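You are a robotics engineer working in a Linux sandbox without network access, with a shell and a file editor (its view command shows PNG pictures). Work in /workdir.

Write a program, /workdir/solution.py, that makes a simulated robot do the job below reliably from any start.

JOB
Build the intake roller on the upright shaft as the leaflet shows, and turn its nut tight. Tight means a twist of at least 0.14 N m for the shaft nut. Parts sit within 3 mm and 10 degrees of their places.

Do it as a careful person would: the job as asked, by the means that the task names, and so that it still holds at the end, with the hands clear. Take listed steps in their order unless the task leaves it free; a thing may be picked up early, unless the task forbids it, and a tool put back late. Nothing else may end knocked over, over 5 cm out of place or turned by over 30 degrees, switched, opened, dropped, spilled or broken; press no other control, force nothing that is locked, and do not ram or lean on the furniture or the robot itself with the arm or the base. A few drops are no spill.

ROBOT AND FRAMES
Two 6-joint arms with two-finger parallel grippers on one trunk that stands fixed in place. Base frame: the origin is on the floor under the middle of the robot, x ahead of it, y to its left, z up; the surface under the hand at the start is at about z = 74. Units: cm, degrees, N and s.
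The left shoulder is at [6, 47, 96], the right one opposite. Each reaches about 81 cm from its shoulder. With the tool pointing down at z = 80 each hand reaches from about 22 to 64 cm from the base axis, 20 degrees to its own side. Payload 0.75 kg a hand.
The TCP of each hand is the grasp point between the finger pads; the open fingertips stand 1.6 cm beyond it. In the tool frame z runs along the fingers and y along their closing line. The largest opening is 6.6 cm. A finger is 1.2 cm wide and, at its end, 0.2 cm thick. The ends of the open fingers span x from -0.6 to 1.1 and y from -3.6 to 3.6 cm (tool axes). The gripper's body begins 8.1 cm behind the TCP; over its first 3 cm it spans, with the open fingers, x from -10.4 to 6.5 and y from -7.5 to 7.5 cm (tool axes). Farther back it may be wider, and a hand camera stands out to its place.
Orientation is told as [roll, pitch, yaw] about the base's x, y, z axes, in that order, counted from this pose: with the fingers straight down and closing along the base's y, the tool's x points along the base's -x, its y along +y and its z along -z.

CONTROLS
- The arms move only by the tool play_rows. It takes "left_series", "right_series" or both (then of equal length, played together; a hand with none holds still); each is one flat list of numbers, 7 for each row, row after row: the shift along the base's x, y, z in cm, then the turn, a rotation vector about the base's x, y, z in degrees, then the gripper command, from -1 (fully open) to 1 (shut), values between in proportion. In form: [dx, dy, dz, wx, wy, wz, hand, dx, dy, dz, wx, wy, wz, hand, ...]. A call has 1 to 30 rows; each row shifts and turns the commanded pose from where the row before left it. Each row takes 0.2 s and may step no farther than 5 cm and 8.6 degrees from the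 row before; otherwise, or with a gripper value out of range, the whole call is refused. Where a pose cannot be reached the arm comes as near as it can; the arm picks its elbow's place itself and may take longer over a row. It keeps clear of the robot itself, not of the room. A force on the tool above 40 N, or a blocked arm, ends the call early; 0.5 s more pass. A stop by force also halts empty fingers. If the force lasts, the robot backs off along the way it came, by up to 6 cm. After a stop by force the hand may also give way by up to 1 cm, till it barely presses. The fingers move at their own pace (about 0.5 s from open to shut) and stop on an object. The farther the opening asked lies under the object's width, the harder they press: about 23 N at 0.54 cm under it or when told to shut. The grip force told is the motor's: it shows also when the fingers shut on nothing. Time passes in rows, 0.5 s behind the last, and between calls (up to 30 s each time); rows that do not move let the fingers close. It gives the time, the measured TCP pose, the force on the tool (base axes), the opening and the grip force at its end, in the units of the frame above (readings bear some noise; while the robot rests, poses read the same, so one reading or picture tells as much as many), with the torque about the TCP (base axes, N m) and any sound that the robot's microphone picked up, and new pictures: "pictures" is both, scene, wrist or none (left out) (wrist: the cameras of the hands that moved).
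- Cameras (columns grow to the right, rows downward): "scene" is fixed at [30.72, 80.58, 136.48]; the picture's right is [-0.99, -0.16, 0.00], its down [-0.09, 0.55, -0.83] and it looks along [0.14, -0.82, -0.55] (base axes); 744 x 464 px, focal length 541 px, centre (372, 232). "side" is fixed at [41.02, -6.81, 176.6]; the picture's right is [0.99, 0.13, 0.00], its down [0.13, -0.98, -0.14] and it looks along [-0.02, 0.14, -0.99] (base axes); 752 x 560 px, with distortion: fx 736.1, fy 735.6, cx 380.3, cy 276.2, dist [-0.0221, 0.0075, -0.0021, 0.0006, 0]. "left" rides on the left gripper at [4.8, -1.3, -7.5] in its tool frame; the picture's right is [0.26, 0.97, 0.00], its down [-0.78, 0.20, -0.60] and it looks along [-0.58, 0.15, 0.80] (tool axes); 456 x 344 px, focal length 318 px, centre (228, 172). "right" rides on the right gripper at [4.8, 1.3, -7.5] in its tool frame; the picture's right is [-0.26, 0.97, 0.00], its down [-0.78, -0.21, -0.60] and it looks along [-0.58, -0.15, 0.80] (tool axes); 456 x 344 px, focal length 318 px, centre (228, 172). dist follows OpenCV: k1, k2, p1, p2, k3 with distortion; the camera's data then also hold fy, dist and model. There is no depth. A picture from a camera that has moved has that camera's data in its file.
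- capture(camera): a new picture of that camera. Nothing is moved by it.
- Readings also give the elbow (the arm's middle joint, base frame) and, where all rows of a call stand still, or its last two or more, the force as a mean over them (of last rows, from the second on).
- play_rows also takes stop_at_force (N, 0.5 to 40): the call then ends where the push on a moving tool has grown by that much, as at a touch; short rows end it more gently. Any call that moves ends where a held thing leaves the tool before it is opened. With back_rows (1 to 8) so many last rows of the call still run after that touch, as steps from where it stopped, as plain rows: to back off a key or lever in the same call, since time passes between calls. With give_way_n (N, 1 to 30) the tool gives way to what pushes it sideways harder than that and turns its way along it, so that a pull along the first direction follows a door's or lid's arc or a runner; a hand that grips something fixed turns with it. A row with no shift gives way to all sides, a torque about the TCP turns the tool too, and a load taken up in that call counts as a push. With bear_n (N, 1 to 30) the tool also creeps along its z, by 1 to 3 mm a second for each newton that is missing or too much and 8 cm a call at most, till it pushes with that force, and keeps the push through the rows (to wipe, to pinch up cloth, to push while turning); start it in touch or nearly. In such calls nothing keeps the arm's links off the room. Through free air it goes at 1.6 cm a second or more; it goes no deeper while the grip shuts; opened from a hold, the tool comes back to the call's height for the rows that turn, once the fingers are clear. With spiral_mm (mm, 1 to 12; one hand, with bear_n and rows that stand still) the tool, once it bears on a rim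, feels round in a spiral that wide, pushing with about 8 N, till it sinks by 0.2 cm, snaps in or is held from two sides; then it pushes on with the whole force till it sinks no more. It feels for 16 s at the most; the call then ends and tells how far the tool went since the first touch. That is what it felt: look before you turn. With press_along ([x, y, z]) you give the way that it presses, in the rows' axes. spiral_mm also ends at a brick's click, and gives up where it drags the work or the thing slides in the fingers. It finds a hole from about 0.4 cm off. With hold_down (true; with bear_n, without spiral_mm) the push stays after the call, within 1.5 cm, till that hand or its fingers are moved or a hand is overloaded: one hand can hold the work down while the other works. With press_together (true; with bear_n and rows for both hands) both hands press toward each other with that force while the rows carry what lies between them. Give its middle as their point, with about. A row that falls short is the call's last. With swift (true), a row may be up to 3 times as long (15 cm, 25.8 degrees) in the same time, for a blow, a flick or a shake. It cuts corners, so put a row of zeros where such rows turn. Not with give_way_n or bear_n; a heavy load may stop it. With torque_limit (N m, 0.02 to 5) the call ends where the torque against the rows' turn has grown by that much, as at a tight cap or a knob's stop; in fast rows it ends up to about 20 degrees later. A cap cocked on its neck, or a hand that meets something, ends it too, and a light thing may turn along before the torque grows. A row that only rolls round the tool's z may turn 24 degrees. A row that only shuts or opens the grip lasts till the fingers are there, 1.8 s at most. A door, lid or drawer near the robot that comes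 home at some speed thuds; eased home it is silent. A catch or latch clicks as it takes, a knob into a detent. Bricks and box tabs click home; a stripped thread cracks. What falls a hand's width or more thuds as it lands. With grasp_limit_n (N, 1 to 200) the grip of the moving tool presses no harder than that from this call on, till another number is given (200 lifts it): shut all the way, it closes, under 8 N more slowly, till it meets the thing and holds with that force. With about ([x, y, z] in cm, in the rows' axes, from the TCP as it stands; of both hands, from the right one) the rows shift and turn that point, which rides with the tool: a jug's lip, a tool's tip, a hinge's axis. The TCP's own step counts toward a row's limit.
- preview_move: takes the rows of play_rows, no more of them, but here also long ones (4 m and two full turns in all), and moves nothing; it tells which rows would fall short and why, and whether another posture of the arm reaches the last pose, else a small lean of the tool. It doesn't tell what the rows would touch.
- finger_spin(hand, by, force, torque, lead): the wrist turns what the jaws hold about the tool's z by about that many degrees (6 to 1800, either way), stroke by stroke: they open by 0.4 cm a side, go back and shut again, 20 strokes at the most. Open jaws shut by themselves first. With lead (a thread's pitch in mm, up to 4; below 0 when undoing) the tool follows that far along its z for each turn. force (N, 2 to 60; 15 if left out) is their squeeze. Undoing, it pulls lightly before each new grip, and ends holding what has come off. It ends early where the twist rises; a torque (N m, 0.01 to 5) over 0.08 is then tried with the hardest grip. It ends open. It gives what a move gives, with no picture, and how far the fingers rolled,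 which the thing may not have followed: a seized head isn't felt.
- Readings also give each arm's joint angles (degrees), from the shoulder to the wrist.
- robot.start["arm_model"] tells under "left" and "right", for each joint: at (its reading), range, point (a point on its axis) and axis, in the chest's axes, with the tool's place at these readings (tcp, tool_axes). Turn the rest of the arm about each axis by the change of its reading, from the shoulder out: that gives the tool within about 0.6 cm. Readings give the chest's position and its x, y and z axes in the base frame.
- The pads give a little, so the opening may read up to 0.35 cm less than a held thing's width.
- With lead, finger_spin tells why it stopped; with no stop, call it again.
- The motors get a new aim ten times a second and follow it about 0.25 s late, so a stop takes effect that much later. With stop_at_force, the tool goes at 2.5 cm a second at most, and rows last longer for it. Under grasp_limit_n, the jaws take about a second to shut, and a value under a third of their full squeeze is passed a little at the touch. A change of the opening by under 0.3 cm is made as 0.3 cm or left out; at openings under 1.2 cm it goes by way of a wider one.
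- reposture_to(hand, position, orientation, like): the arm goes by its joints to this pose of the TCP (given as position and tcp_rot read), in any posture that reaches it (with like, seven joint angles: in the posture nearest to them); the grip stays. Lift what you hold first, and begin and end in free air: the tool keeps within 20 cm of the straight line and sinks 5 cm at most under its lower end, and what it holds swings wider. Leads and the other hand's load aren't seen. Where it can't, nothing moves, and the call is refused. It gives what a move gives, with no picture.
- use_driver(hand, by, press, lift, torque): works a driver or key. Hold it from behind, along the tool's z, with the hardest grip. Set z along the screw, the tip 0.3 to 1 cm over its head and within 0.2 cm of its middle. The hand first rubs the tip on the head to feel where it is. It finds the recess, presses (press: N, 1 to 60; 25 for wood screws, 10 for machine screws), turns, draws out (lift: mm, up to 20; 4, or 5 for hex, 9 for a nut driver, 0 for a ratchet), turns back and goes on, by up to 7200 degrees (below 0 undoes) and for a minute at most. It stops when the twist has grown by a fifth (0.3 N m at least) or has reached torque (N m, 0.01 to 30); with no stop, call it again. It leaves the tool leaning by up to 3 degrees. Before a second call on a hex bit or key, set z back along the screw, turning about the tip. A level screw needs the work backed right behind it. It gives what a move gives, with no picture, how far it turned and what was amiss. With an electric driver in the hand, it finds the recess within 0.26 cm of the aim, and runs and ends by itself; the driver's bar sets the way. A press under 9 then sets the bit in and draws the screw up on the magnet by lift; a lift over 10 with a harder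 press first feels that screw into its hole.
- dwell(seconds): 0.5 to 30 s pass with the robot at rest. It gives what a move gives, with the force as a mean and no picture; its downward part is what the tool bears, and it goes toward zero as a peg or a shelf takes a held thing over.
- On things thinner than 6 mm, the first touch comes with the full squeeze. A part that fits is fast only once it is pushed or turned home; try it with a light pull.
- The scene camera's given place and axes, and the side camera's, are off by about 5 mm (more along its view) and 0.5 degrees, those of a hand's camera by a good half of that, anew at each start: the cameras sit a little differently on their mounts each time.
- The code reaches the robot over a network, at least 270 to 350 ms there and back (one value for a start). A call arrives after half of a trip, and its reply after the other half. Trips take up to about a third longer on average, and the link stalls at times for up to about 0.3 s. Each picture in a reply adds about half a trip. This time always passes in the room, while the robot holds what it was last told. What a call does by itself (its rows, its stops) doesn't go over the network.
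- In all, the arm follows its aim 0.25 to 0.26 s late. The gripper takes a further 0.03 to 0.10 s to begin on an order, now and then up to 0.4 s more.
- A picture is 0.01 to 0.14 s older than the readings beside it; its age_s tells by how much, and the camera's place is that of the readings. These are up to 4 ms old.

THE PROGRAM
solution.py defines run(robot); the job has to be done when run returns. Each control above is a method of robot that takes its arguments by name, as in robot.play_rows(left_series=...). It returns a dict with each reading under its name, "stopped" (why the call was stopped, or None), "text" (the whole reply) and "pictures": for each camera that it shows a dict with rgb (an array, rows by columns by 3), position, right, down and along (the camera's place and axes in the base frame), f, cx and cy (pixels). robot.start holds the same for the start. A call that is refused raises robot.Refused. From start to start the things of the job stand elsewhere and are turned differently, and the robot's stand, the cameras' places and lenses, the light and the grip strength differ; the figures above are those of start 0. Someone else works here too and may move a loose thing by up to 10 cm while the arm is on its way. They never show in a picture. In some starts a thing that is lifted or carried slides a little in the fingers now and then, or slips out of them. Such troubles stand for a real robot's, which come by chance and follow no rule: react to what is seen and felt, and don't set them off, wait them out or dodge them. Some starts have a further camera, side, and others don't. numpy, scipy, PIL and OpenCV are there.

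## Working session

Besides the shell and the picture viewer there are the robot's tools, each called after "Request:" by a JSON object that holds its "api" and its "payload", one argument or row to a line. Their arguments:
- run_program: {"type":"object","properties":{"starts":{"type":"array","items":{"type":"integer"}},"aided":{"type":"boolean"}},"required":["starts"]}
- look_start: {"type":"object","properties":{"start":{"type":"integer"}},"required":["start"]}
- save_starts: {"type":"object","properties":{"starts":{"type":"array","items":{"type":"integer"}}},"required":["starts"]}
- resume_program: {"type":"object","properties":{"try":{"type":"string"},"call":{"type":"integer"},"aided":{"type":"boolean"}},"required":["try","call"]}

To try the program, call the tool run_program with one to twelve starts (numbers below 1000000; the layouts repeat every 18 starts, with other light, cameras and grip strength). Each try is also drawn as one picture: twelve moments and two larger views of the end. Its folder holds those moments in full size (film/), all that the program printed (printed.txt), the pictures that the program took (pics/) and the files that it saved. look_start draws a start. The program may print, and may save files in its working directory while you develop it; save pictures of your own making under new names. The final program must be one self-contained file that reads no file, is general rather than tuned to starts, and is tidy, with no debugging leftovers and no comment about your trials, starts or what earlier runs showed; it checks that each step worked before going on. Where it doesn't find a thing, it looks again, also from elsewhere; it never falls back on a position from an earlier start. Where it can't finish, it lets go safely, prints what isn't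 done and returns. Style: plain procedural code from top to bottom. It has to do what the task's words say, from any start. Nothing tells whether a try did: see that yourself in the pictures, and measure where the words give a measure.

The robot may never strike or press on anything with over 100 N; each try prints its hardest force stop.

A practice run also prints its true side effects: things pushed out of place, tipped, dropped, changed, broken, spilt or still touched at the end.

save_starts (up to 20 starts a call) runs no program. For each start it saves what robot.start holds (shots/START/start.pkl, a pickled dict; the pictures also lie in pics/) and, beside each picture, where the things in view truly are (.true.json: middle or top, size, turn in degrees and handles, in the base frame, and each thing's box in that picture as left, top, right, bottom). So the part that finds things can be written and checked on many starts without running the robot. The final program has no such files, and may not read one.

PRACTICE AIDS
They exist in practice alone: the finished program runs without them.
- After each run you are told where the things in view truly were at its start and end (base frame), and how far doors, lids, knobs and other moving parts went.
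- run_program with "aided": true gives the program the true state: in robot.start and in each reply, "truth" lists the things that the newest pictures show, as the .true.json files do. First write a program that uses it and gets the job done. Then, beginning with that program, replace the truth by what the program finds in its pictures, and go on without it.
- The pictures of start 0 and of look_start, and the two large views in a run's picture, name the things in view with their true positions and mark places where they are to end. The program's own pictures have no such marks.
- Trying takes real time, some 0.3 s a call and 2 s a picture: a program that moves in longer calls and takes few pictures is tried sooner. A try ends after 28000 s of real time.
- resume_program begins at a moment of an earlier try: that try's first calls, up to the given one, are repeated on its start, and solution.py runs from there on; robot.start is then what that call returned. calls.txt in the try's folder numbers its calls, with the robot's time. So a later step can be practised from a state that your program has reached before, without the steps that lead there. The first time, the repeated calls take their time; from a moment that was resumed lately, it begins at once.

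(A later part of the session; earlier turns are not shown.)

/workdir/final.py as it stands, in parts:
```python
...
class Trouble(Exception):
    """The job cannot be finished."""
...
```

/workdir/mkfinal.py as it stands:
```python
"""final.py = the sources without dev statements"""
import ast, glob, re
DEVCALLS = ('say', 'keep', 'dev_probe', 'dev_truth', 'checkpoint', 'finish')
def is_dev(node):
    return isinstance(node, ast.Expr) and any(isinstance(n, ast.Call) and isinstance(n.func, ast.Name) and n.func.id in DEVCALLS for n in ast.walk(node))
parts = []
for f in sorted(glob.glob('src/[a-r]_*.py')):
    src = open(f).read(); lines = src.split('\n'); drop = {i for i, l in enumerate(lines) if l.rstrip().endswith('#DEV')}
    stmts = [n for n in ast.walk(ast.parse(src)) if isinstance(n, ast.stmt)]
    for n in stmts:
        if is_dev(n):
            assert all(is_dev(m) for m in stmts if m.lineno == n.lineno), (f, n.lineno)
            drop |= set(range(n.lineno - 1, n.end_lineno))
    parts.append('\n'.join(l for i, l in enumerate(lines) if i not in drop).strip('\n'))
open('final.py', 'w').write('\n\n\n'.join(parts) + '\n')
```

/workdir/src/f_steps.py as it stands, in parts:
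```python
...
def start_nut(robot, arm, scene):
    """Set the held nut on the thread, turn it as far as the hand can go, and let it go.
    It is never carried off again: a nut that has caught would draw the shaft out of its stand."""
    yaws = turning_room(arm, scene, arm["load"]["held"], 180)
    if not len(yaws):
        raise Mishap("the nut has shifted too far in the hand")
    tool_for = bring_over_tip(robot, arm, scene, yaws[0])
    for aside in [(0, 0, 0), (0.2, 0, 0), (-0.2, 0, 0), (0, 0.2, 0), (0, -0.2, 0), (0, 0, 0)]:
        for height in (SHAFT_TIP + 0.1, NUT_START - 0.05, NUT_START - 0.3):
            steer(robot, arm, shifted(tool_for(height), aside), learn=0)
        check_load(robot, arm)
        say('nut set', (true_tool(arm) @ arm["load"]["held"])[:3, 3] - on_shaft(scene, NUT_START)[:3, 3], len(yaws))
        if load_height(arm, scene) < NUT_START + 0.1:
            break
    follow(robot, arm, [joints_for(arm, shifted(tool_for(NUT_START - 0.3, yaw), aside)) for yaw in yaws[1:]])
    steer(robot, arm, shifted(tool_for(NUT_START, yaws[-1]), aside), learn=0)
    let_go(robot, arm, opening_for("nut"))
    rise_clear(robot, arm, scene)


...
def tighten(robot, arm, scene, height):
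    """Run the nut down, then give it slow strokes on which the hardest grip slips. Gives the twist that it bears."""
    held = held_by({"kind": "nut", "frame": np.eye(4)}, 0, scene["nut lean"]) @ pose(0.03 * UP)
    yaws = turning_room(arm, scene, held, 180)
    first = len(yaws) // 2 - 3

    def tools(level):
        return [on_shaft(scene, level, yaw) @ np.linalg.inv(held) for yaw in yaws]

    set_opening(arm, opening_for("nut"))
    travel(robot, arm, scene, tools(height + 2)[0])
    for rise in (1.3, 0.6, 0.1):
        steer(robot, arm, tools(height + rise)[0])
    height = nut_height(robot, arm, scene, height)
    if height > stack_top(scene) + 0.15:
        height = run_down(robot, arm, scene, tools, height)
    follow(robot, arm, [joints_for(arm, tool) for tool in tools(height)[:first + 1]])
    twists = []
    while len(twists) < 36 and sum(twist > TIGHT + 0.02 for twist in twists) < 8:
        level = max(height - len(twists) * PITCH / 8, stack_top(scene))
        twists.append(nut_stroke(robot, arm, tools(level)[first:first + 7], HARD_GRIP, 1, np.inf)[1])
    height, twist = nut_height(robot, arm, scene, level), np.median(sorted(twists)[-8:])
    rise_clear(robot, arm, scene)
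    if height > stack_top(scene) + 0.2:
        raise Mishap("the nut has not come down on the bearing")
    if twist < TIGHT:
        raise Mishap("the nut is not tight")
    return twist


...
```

```bash
cd /workdir && cat src/c_calib.py src/d_vision.py
```

```text
# ---------------------------------------------------------------- calibration

def rays(view, pixels):
    """Directions in the camera's frame."""
    pixels = np.atleast_2d(pixels)
    return np.c_[(pixels - view["centre"]) / view["f"], np.ones(len(pixels))]


def project(view, points):
    local = (np.asarray(points) - view["pose"][:3, 3]) @ view["pose"][:3, :3]
    return local[..., :2] / np.maximum(local[..., 2:], 0.5) * view["f"] + view["centre"]


def clear_of_fingers(views):
    """A mask without the open fingers: they are what stays dark in the pictures of one camera."""
    bright = [v["rgb"].max(axis=2) / np.percentile(v["rgb"].max(axis=2), 90) for v in views]
    dark = (np.percentile(bright, 80, axis=0) < 0.5).astype(np.uint8)
    return 1 - cv2.dilate(cv2.morphologyEx(dark, cv2.MORPH_OPEN, np.ones((3, 3))), np.ones((5, 5)))


def find_matches(views):
    """Rows of (first view, second view, ray in the first, ray in the second) for spots seen twice."""
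    sift = cv2.SIFT_create(contrastThreshold=0.012, enable_precise_upscale=True)
    spots = []
    for view in views:
        keys, marks = sift.detectAndCompute(cv2.cvtColor(view["rgb"], cv2.COLOR_RGB2GRAY),
                                            cv2.erode(view["clear"], np.ones((7, 7))))
        if len(keys) < 2:
            spots.append(None)
            continue
        spots.append((rays(view, [k.pt for k in keys]), np.sqrt(marks / marks.sum(axis=1, keepdims=True))))
    rows = []
    for i, j in zip(*np.triu_indices(len(views), 1)):
        if spots[i] is None or spots[j] is None:
            continue
        pairs = cv2.BFMatcher().knnMatch(spots[i][1], spots[j][1], k=2)
        pairs = np.array([(a.queryIdx, a.trainIdx) for a, b in pairs if a.distance < 0.8 * b.distance])
        if len(pairs) < 8:
            continue
        found = np.c_[np.tile([i, j], (len(pairs), 1)), spots[i][0][pairs[:, 0]], spots[j][0][pairs[:, 1]]]
        rows.append(found[::1 + len(found) // 120])
    return np.vstack(rows)


def cross_rays(poses, matches):
    """For each match: how far its rays miss each other (radians), where they meet, and at what angle."""
    i, j = matches[:, :2].astype(int).T
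    a, b = (np.einsum("nij,nj->ni", poses[k, :3, :3], r / np.linalg.norm(r, axis=1, keepdims=True))
            for k, r in ((i, matches[:, 2:5]), (j, matches[:, 5:8])))
    base = poses[j, :3, 3] - poses[i, :3, 3]
    normal = np.cross(a, b)
    miss = (normal * base).sum(axis=1) / np.hypot(np.linalg.norm(np.cross(base, a), axis=1),
                                                   np.linalg.norm(np.cross(base, b), axis=1))
    sine = np.maximum(np.linalg.norm(normal, axis=1), 1e-6)
    depth = (np.cross(base, b) * normal).sum(axis=1) / sine ** 2
    return miss, poses[i, :3, 3] + depth[:, None] * a, np.where(depth > 4, sine, 0)


def calibrate(arms, views):
    """Fit the joints' offsets and the cameras' mounts. Gives the table's height and the spots seen."""
    matches = find_matches(views)
    spread = np.tile([1, 1, 1, 3, 3, 3] + [0.2] * 3 + [0.3] * 3 + [0.3] * 3, len(arms))

    def poses_for(guess):
        for arm, own in zip(arms, guess.reshape(len(arms), -1)):
            arm["offsets"], arm["mount"], arm["shift"] = own[:6], pose(own[9:12], turn(own[6:9])), own[12:]
            for view in views:
                if view["side"] == arm["side"]:
                    place_view(arm, view)
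        return np.array([view["pose"] for view in views])

    def misses(guess, chosen):
        return cross_rays(poses_for(guess), chosen)[0] * views[0]["f"]

    guess = np.zeros(len(spread))
    for scale in (16, 12, 8, 6, 4, 3, 2, 1.5, 1, 0.7, 0.5, 0.5, 0.4, 0.4):
        _, spots, sine = cross_rays(poses_for(guess), matches)
        chosen = matches[(sine > 0.1) & (spots[:, 2] > 68) & (spots[:, 2] < 108)]
        miss = misses(guess, chosen)
        slope = np.array([misses(guess + step, chosen) - miss for step in np.eye(len(guess)) * 1e-4]).T * 1e4
        weight = 1 / (1 + (miss / scale / 1.5) ** 2) ** 2 / scale ** 2 / 4
        guess -= np.linalg.solve(slope.T @ (slope * weight[:, None]) + np.diag(spread ** -2.0),
                                 slope.T @ (weight * miss) + guess / spread ** 2)
    miss, spots, sine = cross_rays(poses_for(guess), matches)
    good = (abs(miss) * views[0]["f"] < 0.7) & (sine > 0.2)
    heights = spots[good, 2]
    table = TABLE
    for band in (1.0, 0.5, 0.3, 0.2, 0.2, 0.15):
        table = np.average(heights, weights=np.exp(-0.5 * ((heights - table) / band) ** 2) + 1e-12)
    return table, spots[good]


# ---------------------------------------------------------------- the parts' shapes
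# A part's frame has its origin in the middle of its underside, z up and x towards a flat of its bore.
# A part that looks different when turned over has that shape as "over".

def ring(radius, z, count=36):
    """Edge samples of a circle, as rows of point and tangent."""
    a = np.linspace(0, 2 * np.pi, count, endpoint=False)
    return np.c_[radius * np.cos(a), radius * np.sin(a), np.full(count, z), -np.sin(a), np.cos(a), np.zeros(count)]


def line(a, b, count):
    a, b = np.array(a, float), np.array(b, float)
    return np.c_[a + np.outer((np.arange(count) + 0.7) / (count + 0.4), b - a),
                 np.tile((b - a) / np.linalg.norm(b - a), (count, 1))]


def repeated(corners, z, count, times=6):
    """Edge samples of a level chain of corners that is repeated round the axis."""
    chain = np.vstack([line([*a, z], [*b, z], count) for a, b in zip(corners, corners[1:])])
    return np.vstack([(chain.reshape(-1, 3) @ about(2, 360 * k / times).T).reshape(-1, 6) for k in range(times)])


def hexagon(apothem, z, count=6):
    return repeated([(apothem, -apothem / np.sqrt(3)), (apothem, apothem / np.sqrt(3))], z, count)


def wall(radius, low, high, eye):
    """What shows of an upright cylinder below its top: the near half of its foot and its two flanks."""
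    foot = ring(radius, low)
    edges = [foot[foot[:, :2] @ eye[:2] > 1.05 * radius ** 2]]
    if np.hypot(*eye[:2]) > 1.5 * radius and high - low > 0.4:
        for way in (-1, 1):
            a = np.arctan2(eye[1], eye[0]) + way * np.arccos(radius / np.hypot(*eye[:2]))
            x, y = radius * np.cos(a), radius * np.sin(a)
            edges.append(line([x, y, low], [x, y, high], 4))
    return np.vstack(edges)


ORDER = ["pulley", "spacer", "wheel", "spacer", "star", "spacer", "wheel", "bearing", "nut"]
BORE = 0.675
STAR_ARM = [(1.0, -0.53), (2.75, -0.24), (2.86, 0.0), (2.75, 0.24), (1.0, 0.53)]
WINDOW = [(1.24, -0.37), (1.24, 0.37), (2.01, 0.83), (2.17, 0.0), (2.01, -0.83), (1.24, -0.37)]
SHAPES = {
    "pulley": {"radius": 2.15, "height": 1.7, "hex": True, "walls": [(2.15, 0.0, 0.12)],
               "top": np.vstack([ring(2.15, 1.7, 48), hexagon(BORE, 1.7, 7)])},
    "spacer": {"radius": 1.1, "height": 1.6, "hex": False, "walls": [(1.08, 0.0, 1.6)],
               "top": np.vstack([ring(1.08, 1.6), ring(0.78, 1.6)])},
    "wheel": {"radius": 2.54, "height": 2.0, "hex": True, "walls": [(2.54, 0.0, 2.0)],
              "top": np.vstack([ring(2.54, 2.0, 48), hexagon(BORE, 2.0, 5), repeated(WINDOW, 2.0, 3)])},
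    "star": {"radius": 2.88, "height": 1.4, "hex": True, "walls": [],
             "top": np.vstack([repeated(STAR_ARM[:2], 1.4, 8), repeated(STAR_ARM[1:4], 1.4, 1),
                               repeated(STAR_ARM[3:], 1.4, 8), hexagon(BORE, 1.4, 5)])},
    "bearing": {"radius": 1.43, "height": 0.9, "hex": True, "walls": [(1.58, 0.0, 0.15)],
                "top": np.vstack([ring(1.41, 0.9), ring(1.21, 0.9), ring(0.92, 0.9), hexagon(BORE, 0.9, 7)]),
                "over": {"walls": [(1.41, 0.0, 0.75)],
                         "top": np.vstack([ring(1.58, 0.9), ring(1.21, 0.9), ring(0.92, 0.9), hexagon(BORE, 0.9, 7)])}},
    "nut": {"radius": 1.28, "height": 1.3, "hex": False, "walls": [(1.27, 0.3, 1.3)],
            "top": np.vstack([ring(1.27, 1.3, 48), ring(0.415, 1.3, 24)]),
            "over": {"walls": [(1.27, 0.0, 1.0), (0.75, 1.0, 1.3)],
                     "top": np.vstack([ring(1.27, 1.0, 48), ring(0.415, 1.3, 24)])}},
}
PLATE, SHAFT_FLAT, STUB_RADIUS = 4.1, 0.635, 0.38
COLLAR_TOP, HEX_TOP, SHAFT_TIP = 3.6, 16.05, 17.4
NUT_START, PITCH, HARD_GRIP = 17.2, 0.125, 40
NUT_GRIP, SEATED, TIGHT = 2.48, 0.1, 0.14
LEAFLET_SLOPE, LEAFLET_HEIGHT = 0.55, 27.0


def outline(kind, eye):
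    """The edges of a part that show from the eye, both in the part's frame."""
    if kind == "plate":
        return np.vstack([repeated([(PLATE, -PLATE), (PLATE, PLATE)], 0.6, 20, 4), ring(1.3, COLLAR_TOP, 24)])
    if kind == "shaft":
        corners = np.array([about(2, 30 + 60 * k)[:2, 0] for k in range(6)]) * SHAFT_FLAT / np.cos(np.pi / 6)
        across = np.cross(np.c_[corners, np.zeros(6)], eye)[:, 2] / np.linalg.norm(corners - eye[:2], axis=1)
        shown = {np.argmax(across), np.argmin(across), *np.flatnonzero(corners @ eye[:2] > 0.3 * np.hypot(*eye[:2]))}
        rim = hexagon(SHAFT_FLAT, HEX_TOP, 5)
        return np.vstack([line([*corners[k], HEX_TOP - 5], [*corners[k], HEX_TOP], 16) for k in shown]
                         + [rim[rim[:, :2] @ eye[:2] > 0], ring(0.25, SHAFT_TIP, 16),
                            wall(STUB_RADIUS, HEX_TOP + 0.3, SHAFT_TIP - 0.2, eye)[-8:]])
    shape, flip, lift = SHAPES[kind], np.ones(3), np.zeros(3)
    if eye[2] < shape["height"] / 2:
        shape, flip, lift = shape.get("over", shape), np.array([1, -1, -1]), shape["height"] * UP
    edges = np.vstack([shape["top"]] + [wall(*cylinder, eye * flip + lift) for cylinder in shape["walls"]])
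    return np.c_[edges[:, :3] * flip + lift, edges[:, 3:] * flip]


# ---------------------------------------------------------------- fitting a shape to pictures

def sample(image, pixels, outside=0):
    """Interpolate an image at an array of pixels."""
    flat = pixels.reshape(-1, 2)
    rows = np.resize(flat, (-(-len(flat) // 1024), 1024, 2)).astype(np.float32)
    values = cv2.remap(image, rows, None, cv2.INTER_LINEAR, borderValue=(outside,) * 4)
    return values.reshape(-1, *image.shape[2:])[:len(flat)].reshape(pixels.shape[:-1] + image.shape[2:])


def edge_strength(view, pixels, normals):
    """How sharply the picture changes across the given normals, more than along them."""
    if "slopes" not in view:
        study(view)
    x, y = (sample(slope, pixels) for slope in view["slopes"])
    across = np.linalg.norm(x * normals[..., :1] + y * normals[..., 1:], axis=-1)
    along = np.linalg.norm(y * normals[..., :1] - x * normals[..., 1:], axis=-1)
    return np.maximum(across - 0.7 * along, 0)


def in_sight(view, pixels):
    return sample(view["clear"].astype(np.float32), pixels) > 0.99


def draw(view, edges, frames):
    """The pixels and normals of edge samples, for each of several poses of their part."""
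    points = edges[:, :3] @ frames[:, :3, :3].transpose(0, 2, 1) + frames[:, None, :3, 3]
    pixels = project(view, points)
    along = project(view, points + 0.02 * edges[:, 3:] @ frames[:, :3, :3].transpose(0, 2, 1)) - pixels
    return pixels, along[..., ::-1] * [-1, 1] / (np.linalg.norm(along, axis=-1, keepdims=True) + 1e-9)


def past_shaft(view, points):
    """Which points the shaft does not hide, in a view that knows where it stands."""
    if "shaft" not in view:
        return np.ones(len(points), bool)
    eye = view["pose"][:3, 3]
    share = (view["shaft"][2] + HEX_TOP - points[:, 2]) / np.maximum(eye[2] - points[:, 2], 1)
    sights = points[:, None] + np.linspace(0.1, 1, 10)[:, None] * (share[:, None] * (eye - points))[:, None]
    return (np.linalg.norm((sights - view["shaft"])[..., :2], axis=2).min(axis=1) > 0.7) | (share < 0)


def edges_for(view, kind, frame):
    edges = outline(kind, carry(np.linalg.inv(frame), view["pose"][:3, 3]))
    return edges[past_shaft(view, carry(frame, edges[:, :3]))]


def nudged(frame, changes, axes=np.eye(3), pivot=0.0):
    """Poses shifted along and turned about the axes, by rows of six, round a point on the part's own axis."""
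    changes = np.atleast_2d(changes)
    frames = np.tile(np.eye(4), (len(changes), 1, 1))
    frames[:, :3, :3] = turn(changes[:, 3:] @ axes.T) @ frame[:3, :3]
    frames[:, :3, 3] = carry(frame, pivot * UP) + changes[:, :3] @ axes.T - pivot * frames[:, :3, 2]
    return frames


def lattice(*ranges):
    """All rows of six within the given (half width, step) pairs; 0 stands for no range."""
    steps = [np.arange(-round(r[0] / r[1]), round(r[0] / r[1]) + 1) * r[1] if r else [0.0] for r in ranges]
    return np.stack(np.meshgrid(*steps), axis=-1).reshape(-1, 6)


def edge_score(views, kind, frames, every=1):
    """For each pose: how much of the outline lies on edges in the pictures, from 0 to 1."""
    total, count = np.zeros(len(frames)), np.full(len(frames), 5.0)
    for view in views:
        pixels, normals = draw(view, edges_for(view, kind, frames[len(frames) // 2])[::every], frames)
        strength, seen = edge_strength(view, pixels, normals), in_sight(view, pixels)
        total += (seen * strength / (strength + 0.25)).sum(axis=1)
        count += seen.sum(axis=1)
    return total / count


def refine(views, kind, frame, change, spread, axes=np.eye(3), pivot=0.0):
    """Draw the outline onto the nearest edges. Gives the change of pose and the share of edges found."""
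    spread = np.maximum(spread, 1e-4)
    change, found = np.array(change, float), np.zeros(1)
    for span in (3.0, 2.5, 2.0, 1.5, 1.5, 1.5):
        frames = nudged(frame, change + np.vstack([np.zeros(6), np.eye(6) * 0.01]), axes, pivot)
        steps = np.linspace(-span, span, 25)
        slopes, gaps, peaks = [], [], []
        for view in views:
            pixels, normals = draw(view, edges_for(view, kind, frames[0]), frames)
            seen = in_sight(view, pixels[0])
            if not seen.any():
                continue
            pixels, normal = pixels[:, seen], normals[0, seen]
            profile = edge_strength(view, pixels[0][:, None] + steps[:, None] * normal[:, None], normal[:, None])
            summit = np.zeros(profile.shape, bool)
            summit[:, 1:-1] = (profile[:, 1:-1] >= profile[:, 2:]) & (profile[:, 1:-1] > profile[:, :-2])
            best = np.argmax(summit * np.sqrt(profile) * np.exp(-0.5 * (steps / span) ** 2), axis=1)
            peaks.append((summit * profile)[np.arange(len(best)), best])
            gaps.append(steps[best])
            slopes.append(((pixels[1:] - pixels[0]) * normal).sum(axis=2).T / 0.01)
        if not slopes:
            break
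        slope, gap, peak = np.vstack(slopes), np.concatenate(gaps), np.concatenate(peaks)
        weight = peak / (peak + 0.25) / (1 + (gap / (0.4 * span)) ** 2) * 0.5
        change += np.linalg.solve(slope.T @ (slope * weight[:, None]) + np.diag(spread ** -2.0),
                                  slope.T @ (weight * gap) - change / spread ** 2)
        found = (peak > 0.1) & (abs(gap) < 1.0)
    return change, found.mean()


def fit(views, kind, frame, changes, spread, axes=np.eye(3), pivot=0.0):
    """The best of the tried changes of a part's pose, refined. Gives the pose and the share of edges found."""
    scores = np.concatenate([edge_score(views, kind, nudged(frame, some, axes, pivot))
                             for some in np.array_split(changes, 1 + len(changes) // 1500)])
    change, support = refine(views, kind, frame, changes[np.argmax(scores)], spread, axes, pivot)
    return nudged(frame, change, axes, pivot)[0], support


def yaw_of(frame):
    return np.degrees(np.arctan2(frame[1, 0], frame[0, 0]))
```

```bash
cd /workdir && cat src/d_wfind.py
```

```text
# ---------------------------------------------------------------- finding things by their colour
# A tint is log(red / green), log(blue / green) and log(green), counted from those of the bare table.
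# For each thing: the tint of its top, the spread of that tint, and the radii between which it shows.

LOOKS = {
    "wheel": ((-0.70, -0.17, -0.2), (0.18, 0.20, 0.60), (0.7, 2.4)),
    "star": ((0.37, -0.33, -0.3), (0.13, 0.20, 0.60), (0.7, 1.7)),
    "pulley": ((-0.16, 0.33, 0.1), (0.08, 0.11, 0.45), (0.9, 2.0)),
    "nut": ((0.04, -0.42, -0.25), (0.10, 0.15, 0.50), (0.5, 1.15)),
    "spacer": ((-0.05, 0.15, -1.2), (0.15, 0.25, 0.35), (0.5, 1.0)),
    "bearing": ((0.08, 0.27, -0.25), (0.22, 0.11, 0.45), (0.75, 1.35)),
    "plate": ((-0.24, 0.43, -0.65), (0.14, 0.18, 0.50), (1.5, 3.9)),
    "table": ((0.0, 0.0, -0.1), (0.07, 0.11, 0.60), (0.0, 5.0)),
}
# From close by, a ring on each part's top has one plain colour: its tint, the spread and the ring's radius.
MARKS = {
    "wheel": ((-0.70, -0.18, -0.35), (0.18, 0.20, 0.60), 2.36),
    "star": ((0.38, -0.35, -0.55), (0.13, 0.20, 0.60), 0.95),
    "pulley": ((-0.16, 0.33, 0.0), (0.10, 0.13, 0.45), 1.6),
    "nut": ((0.05, -0.45, -0.27), (0.10, 0.15, 0.50), 0.85),
    "spacer": ((-0.12, 0.27, -1.45), (0.15, 0.22, 0.50), 0.93),
    "bearing": ((0.50, 0.24, -1.0), (0.25, 0.20, 0.55), 1.06),
}
CELL = 0.2


def tints(rgb):
    red, green, blue = np.log(cv2.GaussianBlur(rgb.astype(np.float32), (0, 0), 0.7) + 6).transpose(2, 0, 1)
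    return np.dstack([red - green, blue - green, green])


def table_tint(views):
    """The hue of the wooden table in the pictures of one camera: the commonest of the bright, warm ones."""
    found = np.vstack([tints(view["rgb"])[::4, ::4].reshape(-1, 3) for view in views])
    found = found[(found[:, 1] < np.percentile(found[:, 1], 40)) & (found[:, 2] > np.percentile(found[:, 2], 30))]
    return np.median(found[:, :2], axis=0)


def study(view, deepest=1.6):
    """Add to a view its tints and its slopes of brightness, both freed of the table's shadows up to some depth."""
    found = tints(view["rgb"]) - np.r_[view["wood"], 0].astype(np.float32)
    soft = cv2.GaussianBlur(found, (0, 0), 2)
    wooden = np.linalg.norm(soft[..., :2], axis=2) < 0.14
    light = np.percentile(soft[..., 2][wooden] if wooden.mean() > 0.02 else soft[..., 2], 60)
    window = np.ones((2 * int(2.2 * view["f"] / max(view["pose"][2, 3] - TABLE, 12)) + 1,) * 2, np.uint8)
    shade = light - cv2.morphologyEx(np.where(wooden, soft[..., 2], np.float32(-9)), cv2.MORPH_CLOSE, window)
    shade = cv2.GaussianBlur(np.where(shade < deepest, np.maximum(shade, 0), 0).astype(np.float32), (0, 0), 3)
    found[..., 2] += shade - light
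    soft = cv2.GaussianBlur(np.sqrt(view["rgb"].astype(np.float32) + 4), (0, 0), 0.9)
    view["tints"] = found
    view["slopes"] = [cv2.Sobel(soft, -1, *way) * np.exp(0.75 * shade)[..., None] / 8 for way in ((1, 0), (0, 1))]


def likeness(view, kind):
    """For each pixel, from 0 to 1, how much its colour is that of the thing."""
    if "tints" not in view:
        study(view)
    tint, spread = np.float32(LOOKS[kind][:2])
    return np.exp(-0.5 * (((view["tints"] - tint) / spread) ** 2).sum(axis=2))


def ring_mean(image, weight, inner, outer):
    steps = np.arange(-int(outer / CELL), int(outer / CELL) + 1) * CELL
    radii = np.hypot(steps[:, None], steps)
    mask = ((radii >= inner) & (radii <= outer)).astype(np.float32)
    total, count = (cv2.filter2D(layer, -1, mask / mask.sum(), borderType=cv2.BORDER_CONSTANT)
                    for layer in (image * weight, weight))
    return total / np.maximum(count, 0.7)


def colour_map(views, kind, middle, size, height):
    """A level grid round the middle, how much each cell looks like the thing and like the table, and if it was seen."""
    xs, ys = (np.arange(c - half, c + half, CELL) for c, half in zip(middle, size))
    grid = np.stack([*np.meshgrid(xs, ys, indexing="ij"), np.full((len(xs), len(ys)), height)], axis=-1)
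    total = np.zeros((len(xs), len(ys), 3), np.float32)
    for view in views:
        pixels = project(view, grid)
        layers = np.dstack([likeness(view, kind), likeness(view, "table"), np.ones(view["clear"].shape, np.float32)])
        weight = in_sight(view, pixels) / ((grid - view["pose"][:3, 3]) ** 2).sum(axis=2)
        total += weight[..., None] * sample(layers, pixels)
    like, wood, seen = (total / (total[..., 2:] + 1e-9)).transpose(2, 0, 1)
    return grid, like, wood, seen


def blobs(views, kind, middle, size, table):
    """The (score, place) of patches with a thing's colour and size, the best first."""
    radius, height = (PLATE + 0.6, 0.6) if kind == "plate" else (SHAPES[kind]["radius"], SHAPES[kind]["height"])
    grid, like, wood, seen = colour_map(views, kind, middle, size, table + height)
    score = ring_mean(like, seen, *LOOKS[kind][2]) - ring_mean(like, seen, radius + 0.4, radius + 1.4)
    score *= np.clip(0.4 + ring_mean(wood, seen, radius + 0.8, radius + 2), 0, 1)
    width = 2 * int(radius / CELL) + 1
    peaks = (score > 0.15) & (score == cv2.dilate(score, np.ones((width, width))))
    return sorted(((s, np.r_[p[:2], table]) for s, p in zip(score[peaks], grid[peaks])), key=lambda b: -b[0])[:8]


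def shows_table(view, kind, frame):
    """How much the bare table shows where the top of a part at this pose should."""
    face = np.vstack([ring(r, SHAPES[kind]["height"], 16)[:, :3] for r in np.linspace(*LOOKS[kind][2], 5)[1:-1]])
    pixels = project(view, carry(frame, face))
    return (sample(likeness(view, "table"), pixels) * in_sight(view, pixels)).mean()


def marked(view, kind, frames):
    """For each pose, from 0 to 1: how much the ring on the part's top has its colour where it is in sight."""
    tint, spread, radius = MARKS[kind]
    points = ring(radius, SHAPES[kind]["height"], 24)[:, :3] @ frames[:, :3, :3].transpose(0, 2, 1) + frames[:, None, :3, 3]
    pixels = project(view, points)
    seen = in_sight(view, pixels) & past_shaft(view, points.reshape(-1, 3)).reshape(len(frames), -1)
    like = np.exp(-0.5 * (((sample(view["tints"], pixels) - tint) / spread) ** 2).sum(axis=2))
    return (like * seen).sum(axis=1) / np.maximum(seen.sum(axis=1), 8)


def rated(views, kind, frame, support):
    """A fitted pose with its rating: from 0 to 1, how well both edges and colour agree with the pictures."""
    return frame, support * np.sqrt(np.mean([marked(view, kind, frame[None]) for view in views]))


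def is_seated(scene, frame):
    return frame[2, 3] < scene["shaft"][2, 3] + stack_top(scene) + 0.2 and frame[2, 2] > 0.99


def is_threaded(scene, kind, frame):
    """Whether a part has come down over the shaft's tip."""
    x, y, z = frame[:3, 3] - scene["shaft"][:3, 3]
    return np.hypot(x, y) < 0.6 and z < SHAFT_TIP + (0.2 if kind == "nut" else -1.5) and tilt_of(kind, frame) < 20


def fit_threaded(view, kind, scene):
    """The pose of a part that is on the shaft, and its rating; in doubt it has come down on the stack."""
    found = [(None, 0.0)]
    tries = lattice((0.12, 0.06), (0.12, 0.06), (0.36, 0.06), 0, 0, (30, 7.5) if SHAPES[kind]["hex"] else 0)
    for height in np.arange(stack_top(scene), SHAFT_TIP + 0.2, 0.6):
        frame = on_shaft(scene, height)
        if marked(view, kind, nudged(frame, lattice((0.1, 0.1), (0.1, 0.1), (0.3, 0.1), 0, 0, 0))).max() > 0.3:
            found.append(rated([view], kind, *fit([view], kind, frame, tries, [0.08, 0.08, 30, 0.5, 0.5, 300])))
    return max(found, key=lambda f: f[1] and f[1] * (1.3 if is_seated(scene, f[0]) else 1))


def nearest_views(views, point, count=6):
    showing = [view for view in views if in_sight(view, project(view, [point + UP]))[0]]
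    return sorted(showing, key=lambda view: np.linalg.norm(view["pose"][:3, 3] - point))[:count]


def fit_near(views, kind, frame, reach=0.4):
    """The pose of a part that rests near the given one, and the share of its edges found."""
    tries = lattice((reach, 0.08), (reach, 0.08), 0, 0, 0, (30, 6) if SHAPES[kind]["hex"] else 0)
    tries[:, 3:] = tries[:, 5:] * frame[:3, 2]
    spread = [2, 2, 0.08, 0, 0, 100] if frame[2, 2] > 0.9999 else [2, 2, 0.15, 10, 10, 10]
    return fit(views, kind, frame, tries, spread, pivot=SHAPES[kind]["height"] / 2)


def fit_held(view, kind, before):
    """The pose of a part in the fingers, and the share of its edges found; in doubt it sits as it did before."""
    view["clear"] = np.ones_like(view["clear"])
    axes, pivot = view["tool"][:3, :3], SHAPES[kind]["height"] / 2
    slides, spins = lattice((0.9, 0.09), 0, (0.9, 0.15), 0, (32, 8), 0), lattice((0.3, 0.1), 0, (0.3, 0.15), 0, (8, 8), (15, 3))
    spins[:, 3:] = spins[:, 3:] * [1, 1, 0] + spins[:, 5:] * (before[:3, 2] @ axes)
    still = fit([view], kind, before, lattice((0.06, 0.03), 0, 0, 0, 0, 0), [0.04, 0.04, 0.04, 0.5, 1, 2], axes, pivot)
    moved = fit([view], kind, before, np.vstack([slides, spins]), [1, 0.1, 1, 4, 30, 15], axes, pivot)
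    return moved if moved[1] > still[1] + 0.1 else still


def tilt_of(kind, frame):
    """The angle by which a part is off from standing the right way up."""
    return np.degrees(np.arccos(np.clip(frame[2, 2] if "over" in SHAPES[kind] else abs(frame[2, 2]), -1, 1)))


def stands(scene, kind, frame):
    return tilt_of(kind, frame) < 5 and middle_of(kind, frame)[2] < scene["table"] + SHAPES[kind]["height"] / 2 + 0.35


def depth_below(kind, axis):
    """How far a part with this axis reaches below its middle."""
    return SHAPES[kind]["height"] / 2 * abs(axis[2]) + SHAPES[kind]["radius"] * np.hypot(axis[0], axis[1])


def middle_of(kind, frame):
    return carry(frame, SHAPES[kind]["height"] / 2 * UP)


def rough_poses(views, kind, point, floor, tilts, step):
    """The poses at the given tilts, near a point and above a floor, that agree best with blurred pictures."""
    found = []
    for tilt in tilts:
        count = 1 + int(27 * np.sin(np.radians(tilt)))
        shifts = lattice((1.2, step), (1.2, step), (step if 45 < tilt < 135 else 0.9, step), 0, 0, 0)
        shifts[:, 2] -= shifts[:, 2].min()
        for way in np.arange(count) * 360 / count:
            for yaw in range(0, 60 if kind == "star" else 1, 15):
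                axes = about(2, way) @ about(1, tilt) @ about(2, yaw - way)
                middle = np.r_[point[:2], floor + depth_below(kind, axes[:, 2])]
                frames = nudged(pose(middle - SHAPES[kind]["height"] / 2 * axes[:, 2], axes), shifts)
                scores = edge_score(views, kind, frames, 2)
                found.append((scores.max(), frames[np.argmax(scores)]))
    return [frame for _, frame in sorted(found, key=lambda f: -f[0])[:6]]


def fit_any_way(views, kind, point, floor):
    """The pose of a part that stands, leans or lies near a point and above a floor, and the share of its edges found."""
    shape = SHAPES[kind]
    step, yaws = 0.1 + 0.08 * shape["radius"], lattice(0, 0, 0, 0, 0, (30, 5) if shape["hex"] else 0)
    near = lattice((step, step / 2), (step, step / 2), (step, step / 2), (6, 6), (6, 6), 0)
    for view in views:
        if "slopes" not in view:
            study(view)
    soft = [dict(view, slopes=[3 * cv2.GaussianBlur(s, (0, 0), 10 * step) for s in view["slopes"]]) for view in views]
    found = []
    for tilts in [(0,), (12, 24), (78, 90)] + [(102,), (156, 168), (180,)] * ("over" in shape):
        for frame in rough_poses(soft, kind, point, floor, tilts, step):
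            for changes in (yaws, near, yaws):
                frame, support = fit(views, kind, frame, changes, [1, 1, 1, 20, 20, 50], frame[:3, :3], shape["height"] / 2)
            sunk = floor + depth_below(kind, frame[:3, 2]) - middle_of(kind, frame)[2]
            found.append((support * edge_score(views, kind, frame[None])[0] * np.clip(1.15 - sunk, 0, 1), frame, support))
    DEV.append(found)  #DEV
    return max(found, key=lambda f: f[0])[1:]


def off_board(frame, points):
    """How far points lie in front of a leaflet whose foot has this pose, how far along it, and how high."""
    x, y, z = carry(np.linalg.inv(frame), points).T
    return (LEAFLET_SLOPE * z - x) / np.hypot(1, LEAFLET_SLOPE), y, z


def leaflet_gap(scene, points):
    gaps = []
    for frame, half in scene["leaflets"]:
        front, along, height = off_board(frame, points)
        gaps.append(np.maximum(np.maximum(front - 0.4, abs(along) - half), height - LEAFLET_HEIGHT).min())
    return min(gaps)


def find_leaflet(scene, spots, aside):
    """The pose of the foot and the half width of the leaflet that stands behind the shaft, so far to its side."""
    x, y, z = (spots - scene["shaft"][:3, 3]).T
    own = (z > 2.5) & (x > 10) & (abs(y - aside) < 27)

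    def foot(behind, yaw):
        return pose(scene["shaft"][:3, 3] + [behind, aside, 0], about(2, yaw))

    if own.sum() < 12:
        return foot(17, 0), 25
    frame = foot(*least_squares(lambda p: np.r_[off_board(foot(*p), spots[own])[0], 0.1 * p[1]],
                                [np.median((x - LEAFLET_SLOPE * z)[own]), 0], loss="cauchy", f_scale=0.5).x)
    front, along, _ = off_board(frame, spots[own])
    low, high = np.percentile(along[abs(front) <= np.percentile(abs(front), 80)], [1, 99])
    return frame @ pose([0, (low + high) / 2, 0]), max((high - low) / 2 + 4, 21)


def find_stand(views, table):
    """The pose of the shaft's stand: the blue plate that has the shaft rising from its middle."""
    found = []
    for score, place in blobs(views, "plate", (42, 0), (24, 42), table)[:3]:
        near = nearest_views(views, place, 10)
        frame, support = fit(near, "plate", pose(place), lattice((0.8, 0.1), (0.8, 0.1), 0, 0, 0, (4, 2)), [2, 2, 0.05, 0, 0, 3])
        say('plate', round(score, 2), frame[:3, 3], round(support, 2))
        found.append((score * support, frame))
    if not found or max(rate for rate, _ in found) < 0.1:
        return None
    return max(found, key=lambda f: f[0])[1]


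def missing(scene, kind):
    return ORDER.count(kind) - [part["kind"] for part in scene["loose"] + scene["stack"]].count(kind)


def is_accounted_for(scene, kind, place):
    """Whether what looks like a part of a kind at this place is already known to be something else."""
    known = [middle_of(part["kind"], part["frame"]) for part in scene["loose"]] + scene["strangers"].get(kind, [])
    return leaflet_gap(scene, [place]) < -0.5 or any(np.linalg.norm((place - other)[:2]) < 1.6 for other in known)


def find_parts(views, scene, kind, middle, size):
    """The (rating, part) for all in the given area that looks like a standing part of a kind, the best first."""
    found = []
    for score, place in blobs(views, kind, middle, size, scene["table"]):
        if not is_accounted_for(scene, kind, place) and abs(place - scene["shaft"][:3, 3])[:2].max() > PLATE + 0.5:
            frame, support = fit_near(nearest_views(views, place), kind, pose(place))
            say('  blob', kind, round(score, 2), frame[:3, 3], round(support, 2))
            found.append((score * support * (support > 0.5), {"kind": kind, "frame": frame}))
    return sorted(found, key=lambda f: -f[0])


def take_stock(views, scene, kinds, middle, size):
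    """Forget the parts in whose place the bare table shows, and find the missing ones of some kinds that stand.
    What else looks like a kind of part, when all of them are first found, belongs to other jobs and is noted."""
    def gone(part):
        near = nearest_views(views, part["frame"][:3, 3], 3)
        return len(near) > 0 and np.mean([shows_table(view, part["kind"], part["frame"]) for view in near]) > 0.36

    scene["loose"] = [part for part in scene["loose"] if not gone(part)]
    for kind in kinds:
        count = missing(scene, kind)
        found = find_parts(views, scene, kind, middle, size) if count > 0 else []
        scene["loose"] += [part for rate, part in found[:count] if rate > 0.12]
        if missing(scene, kind) == 0:
            scene["strangers"].setdefault(kind, [part["frame"][:3, 3] for _, part in found[count:]])


def bare_places(views, scene):
    """Places with bare table all round them."""
    grid, _, wood, seen = colour_map(views, "table", scene["shaft"][:2, 3], (25, 25), scene["table"])
    return grid[::12, ::12][ring_mean(wood, seen, 0, 4.5)[::12, ::12] > 0.5]
```

```bash
cd /workdir && python3 - <<'EOF'
s=open('src/f_steps.py').read()
s=s.replace('''    first = len(yaws) // 2 - 3

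''','''    if not len(yaws):
        raise Trouble("the hand has no room to turn the nut")
    first = len(yaws) // 2 - 3

''')
open('src/f_steps.py','w').write(s)
EOF
python3 mkfinal.py && python3 lint.py final.py; wc -l final.py; awk 'length>120{print FILENAME":"FNR": "length}' final.py | wc -l; awk 'length>120{print FNR": "$0}' final.py; ls shots | tr '\n' ' '
```

```text
unused local tool in go_up 196
unused local z in repeated 342
unused local count in repeated 342
unused local chain in repeated 342
unused local kind in rated 641
unused local gone in take_stock 808
unused local x in obstacles 849
unused local y in obstacles 849
unused local z in obstacles 849
unused local arm in joint_path 882
unused local back in low_ways 893
unused local tool in rating 1005
unused local arm in grasps 1038
unused local leans in grasps 1038
unused local boxes in grasps 1038
unused local balls in grasps 1038
unused local arm in turning_room 1060
unused local held in turning_room 1060
unused local boxes in turning_room 1060
unused local balls in turning_room 1060
unused local rates in turning_room 1060
unused local taken in resting_pose 1110
unused local lean in resting_pose 1110
unused local spots in get_to_know 1166
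unused local heading in measure_shaft 1191
unused local roll in measure_shaft 1191
unused local nut in measure_shaft 1191
unused local distances in look_round 1216
unused local level in tools 1548
unused globals ['run']
long lines [684, 781, 1206, 1207, 1253, 1492]
1649 final.py
21
634:     points = ring(radius, SHAPES[kind]["height"], 24)[:, :3] @ frames[:, :3, :3].transpose(0, 2, 1) + frames[:, None, :3, 3]
684:     slides, spins = lattice((0.9, 0.09), 0, (0.9, 0.15), 0, (32, 8), 0), lattice((0.3, 0.1), 0, (0.3, 0.15), 0, (8, 8), (15, 3))
727:     """The pose of a part that stands, leans or lies near a point and above a floor, and the share of its edges found."""
739:                 frame, support = fit(views, kind, frame, changes, [1, 1, 1, 20, 20, 50], frame[:3, :3], shape["height"] / 2)
741:             found.append((support * edge_score(views, kind, frame[None])[0] * np.clip(1.15 - sunk, 0, 1), frame, support))
781:         frame, support = fit(near, "plate", pose(place), lattice((0.8, 0.1), (0.8, 0.1), 0, 0, 0, (4, 2)), [2, 2, 0.05, 0, 0, 3])
898:     pairs = [[joints_for(arm, shifted(high, shift)) for shift in (far * side + (low[2] + 1.5 - high[2, 3]) * UP, 6 * side)]
1086:     """The (rating, heading, lean) with which the arm can both pick a part up and put it on the shaft, the best first."""
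1103:     """The tool's pose with these axes at which a part, held so, is over a place and it or the fingers are at the table."""
1115:     places = [p for p in scene["bare"] if p[0] > DECK_EDGE + 13 and all(np.linalg.norm(p - q) > room for q, room in taken)]
1135:                for k, arm in enumerate(arms) for lean in LEANS for rate, heading, _ in grasps(arm, scene, part, [lean])[:3]]
1206:     frame, _ = fit(views, "shaft", scene["shaft"], lattice((0.5, 0.06), (0.5, 0.06), 0, 0, 0, (30, 10)), [0.5, 0.5, 0.1, 0, 0, 100])
1207:     frame, support = fit(views, "shaft", frame, lattice((0.1, 0.05), (0.1, 0.05), (0.3, 0.06), 0, 0, (6, 3)), [0.3, 0.3, 0.2, 0, 0, 100])
1253:         found.append(rated(views, kind, *fit_any_way(views, kind, scene["shaft"][:3, 3], scene["shaft"][2, 3] + HEX_TOP - 0.9)))
1273:     """Find the missing parts of a kind: round the place where one was last, then, if none is known, all over the table."""
1341:     travel(robot, arm, scene, in_line if roomy and in_line[0, 3] > min(tool_for(4)[0, 3], DECK_EDGE + 14) else tool_for(4))
1373:     spot = resting_pose(arm, scene, kind, load["held"], here) or resting_pose(arm, scene, kind, load["held"], here, True)
1397:         plans = [(*plan, k) for k, part in enumerate(parts) if not fallen for plan in direct_grasps(builder, scene, part)]
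1412:     """Bring the held part to just above the shaft's tip, in line with it. Gives the tool's pose for a height and a yaw."""
1492:     frame, support = fit([view], "nut", on_shaft(scene, expected), lattice(0, 0, (0.4, 0.04), 0, 0, 0), [0.03, 0.03, 1, 2, 2, 0])
1578:         if load is None or not holds(arm, load["kind"]) or is_threaded(scene, load["kind"], true_tool(arm) @ load["held"]):
0 1 10 11 12 13 14 15 16 17 2 20 21 22 23 24 25 26 27 28 29 3 30 31 32 33 34 35 36 37 38 39 4 5 6 7 8 9 
```

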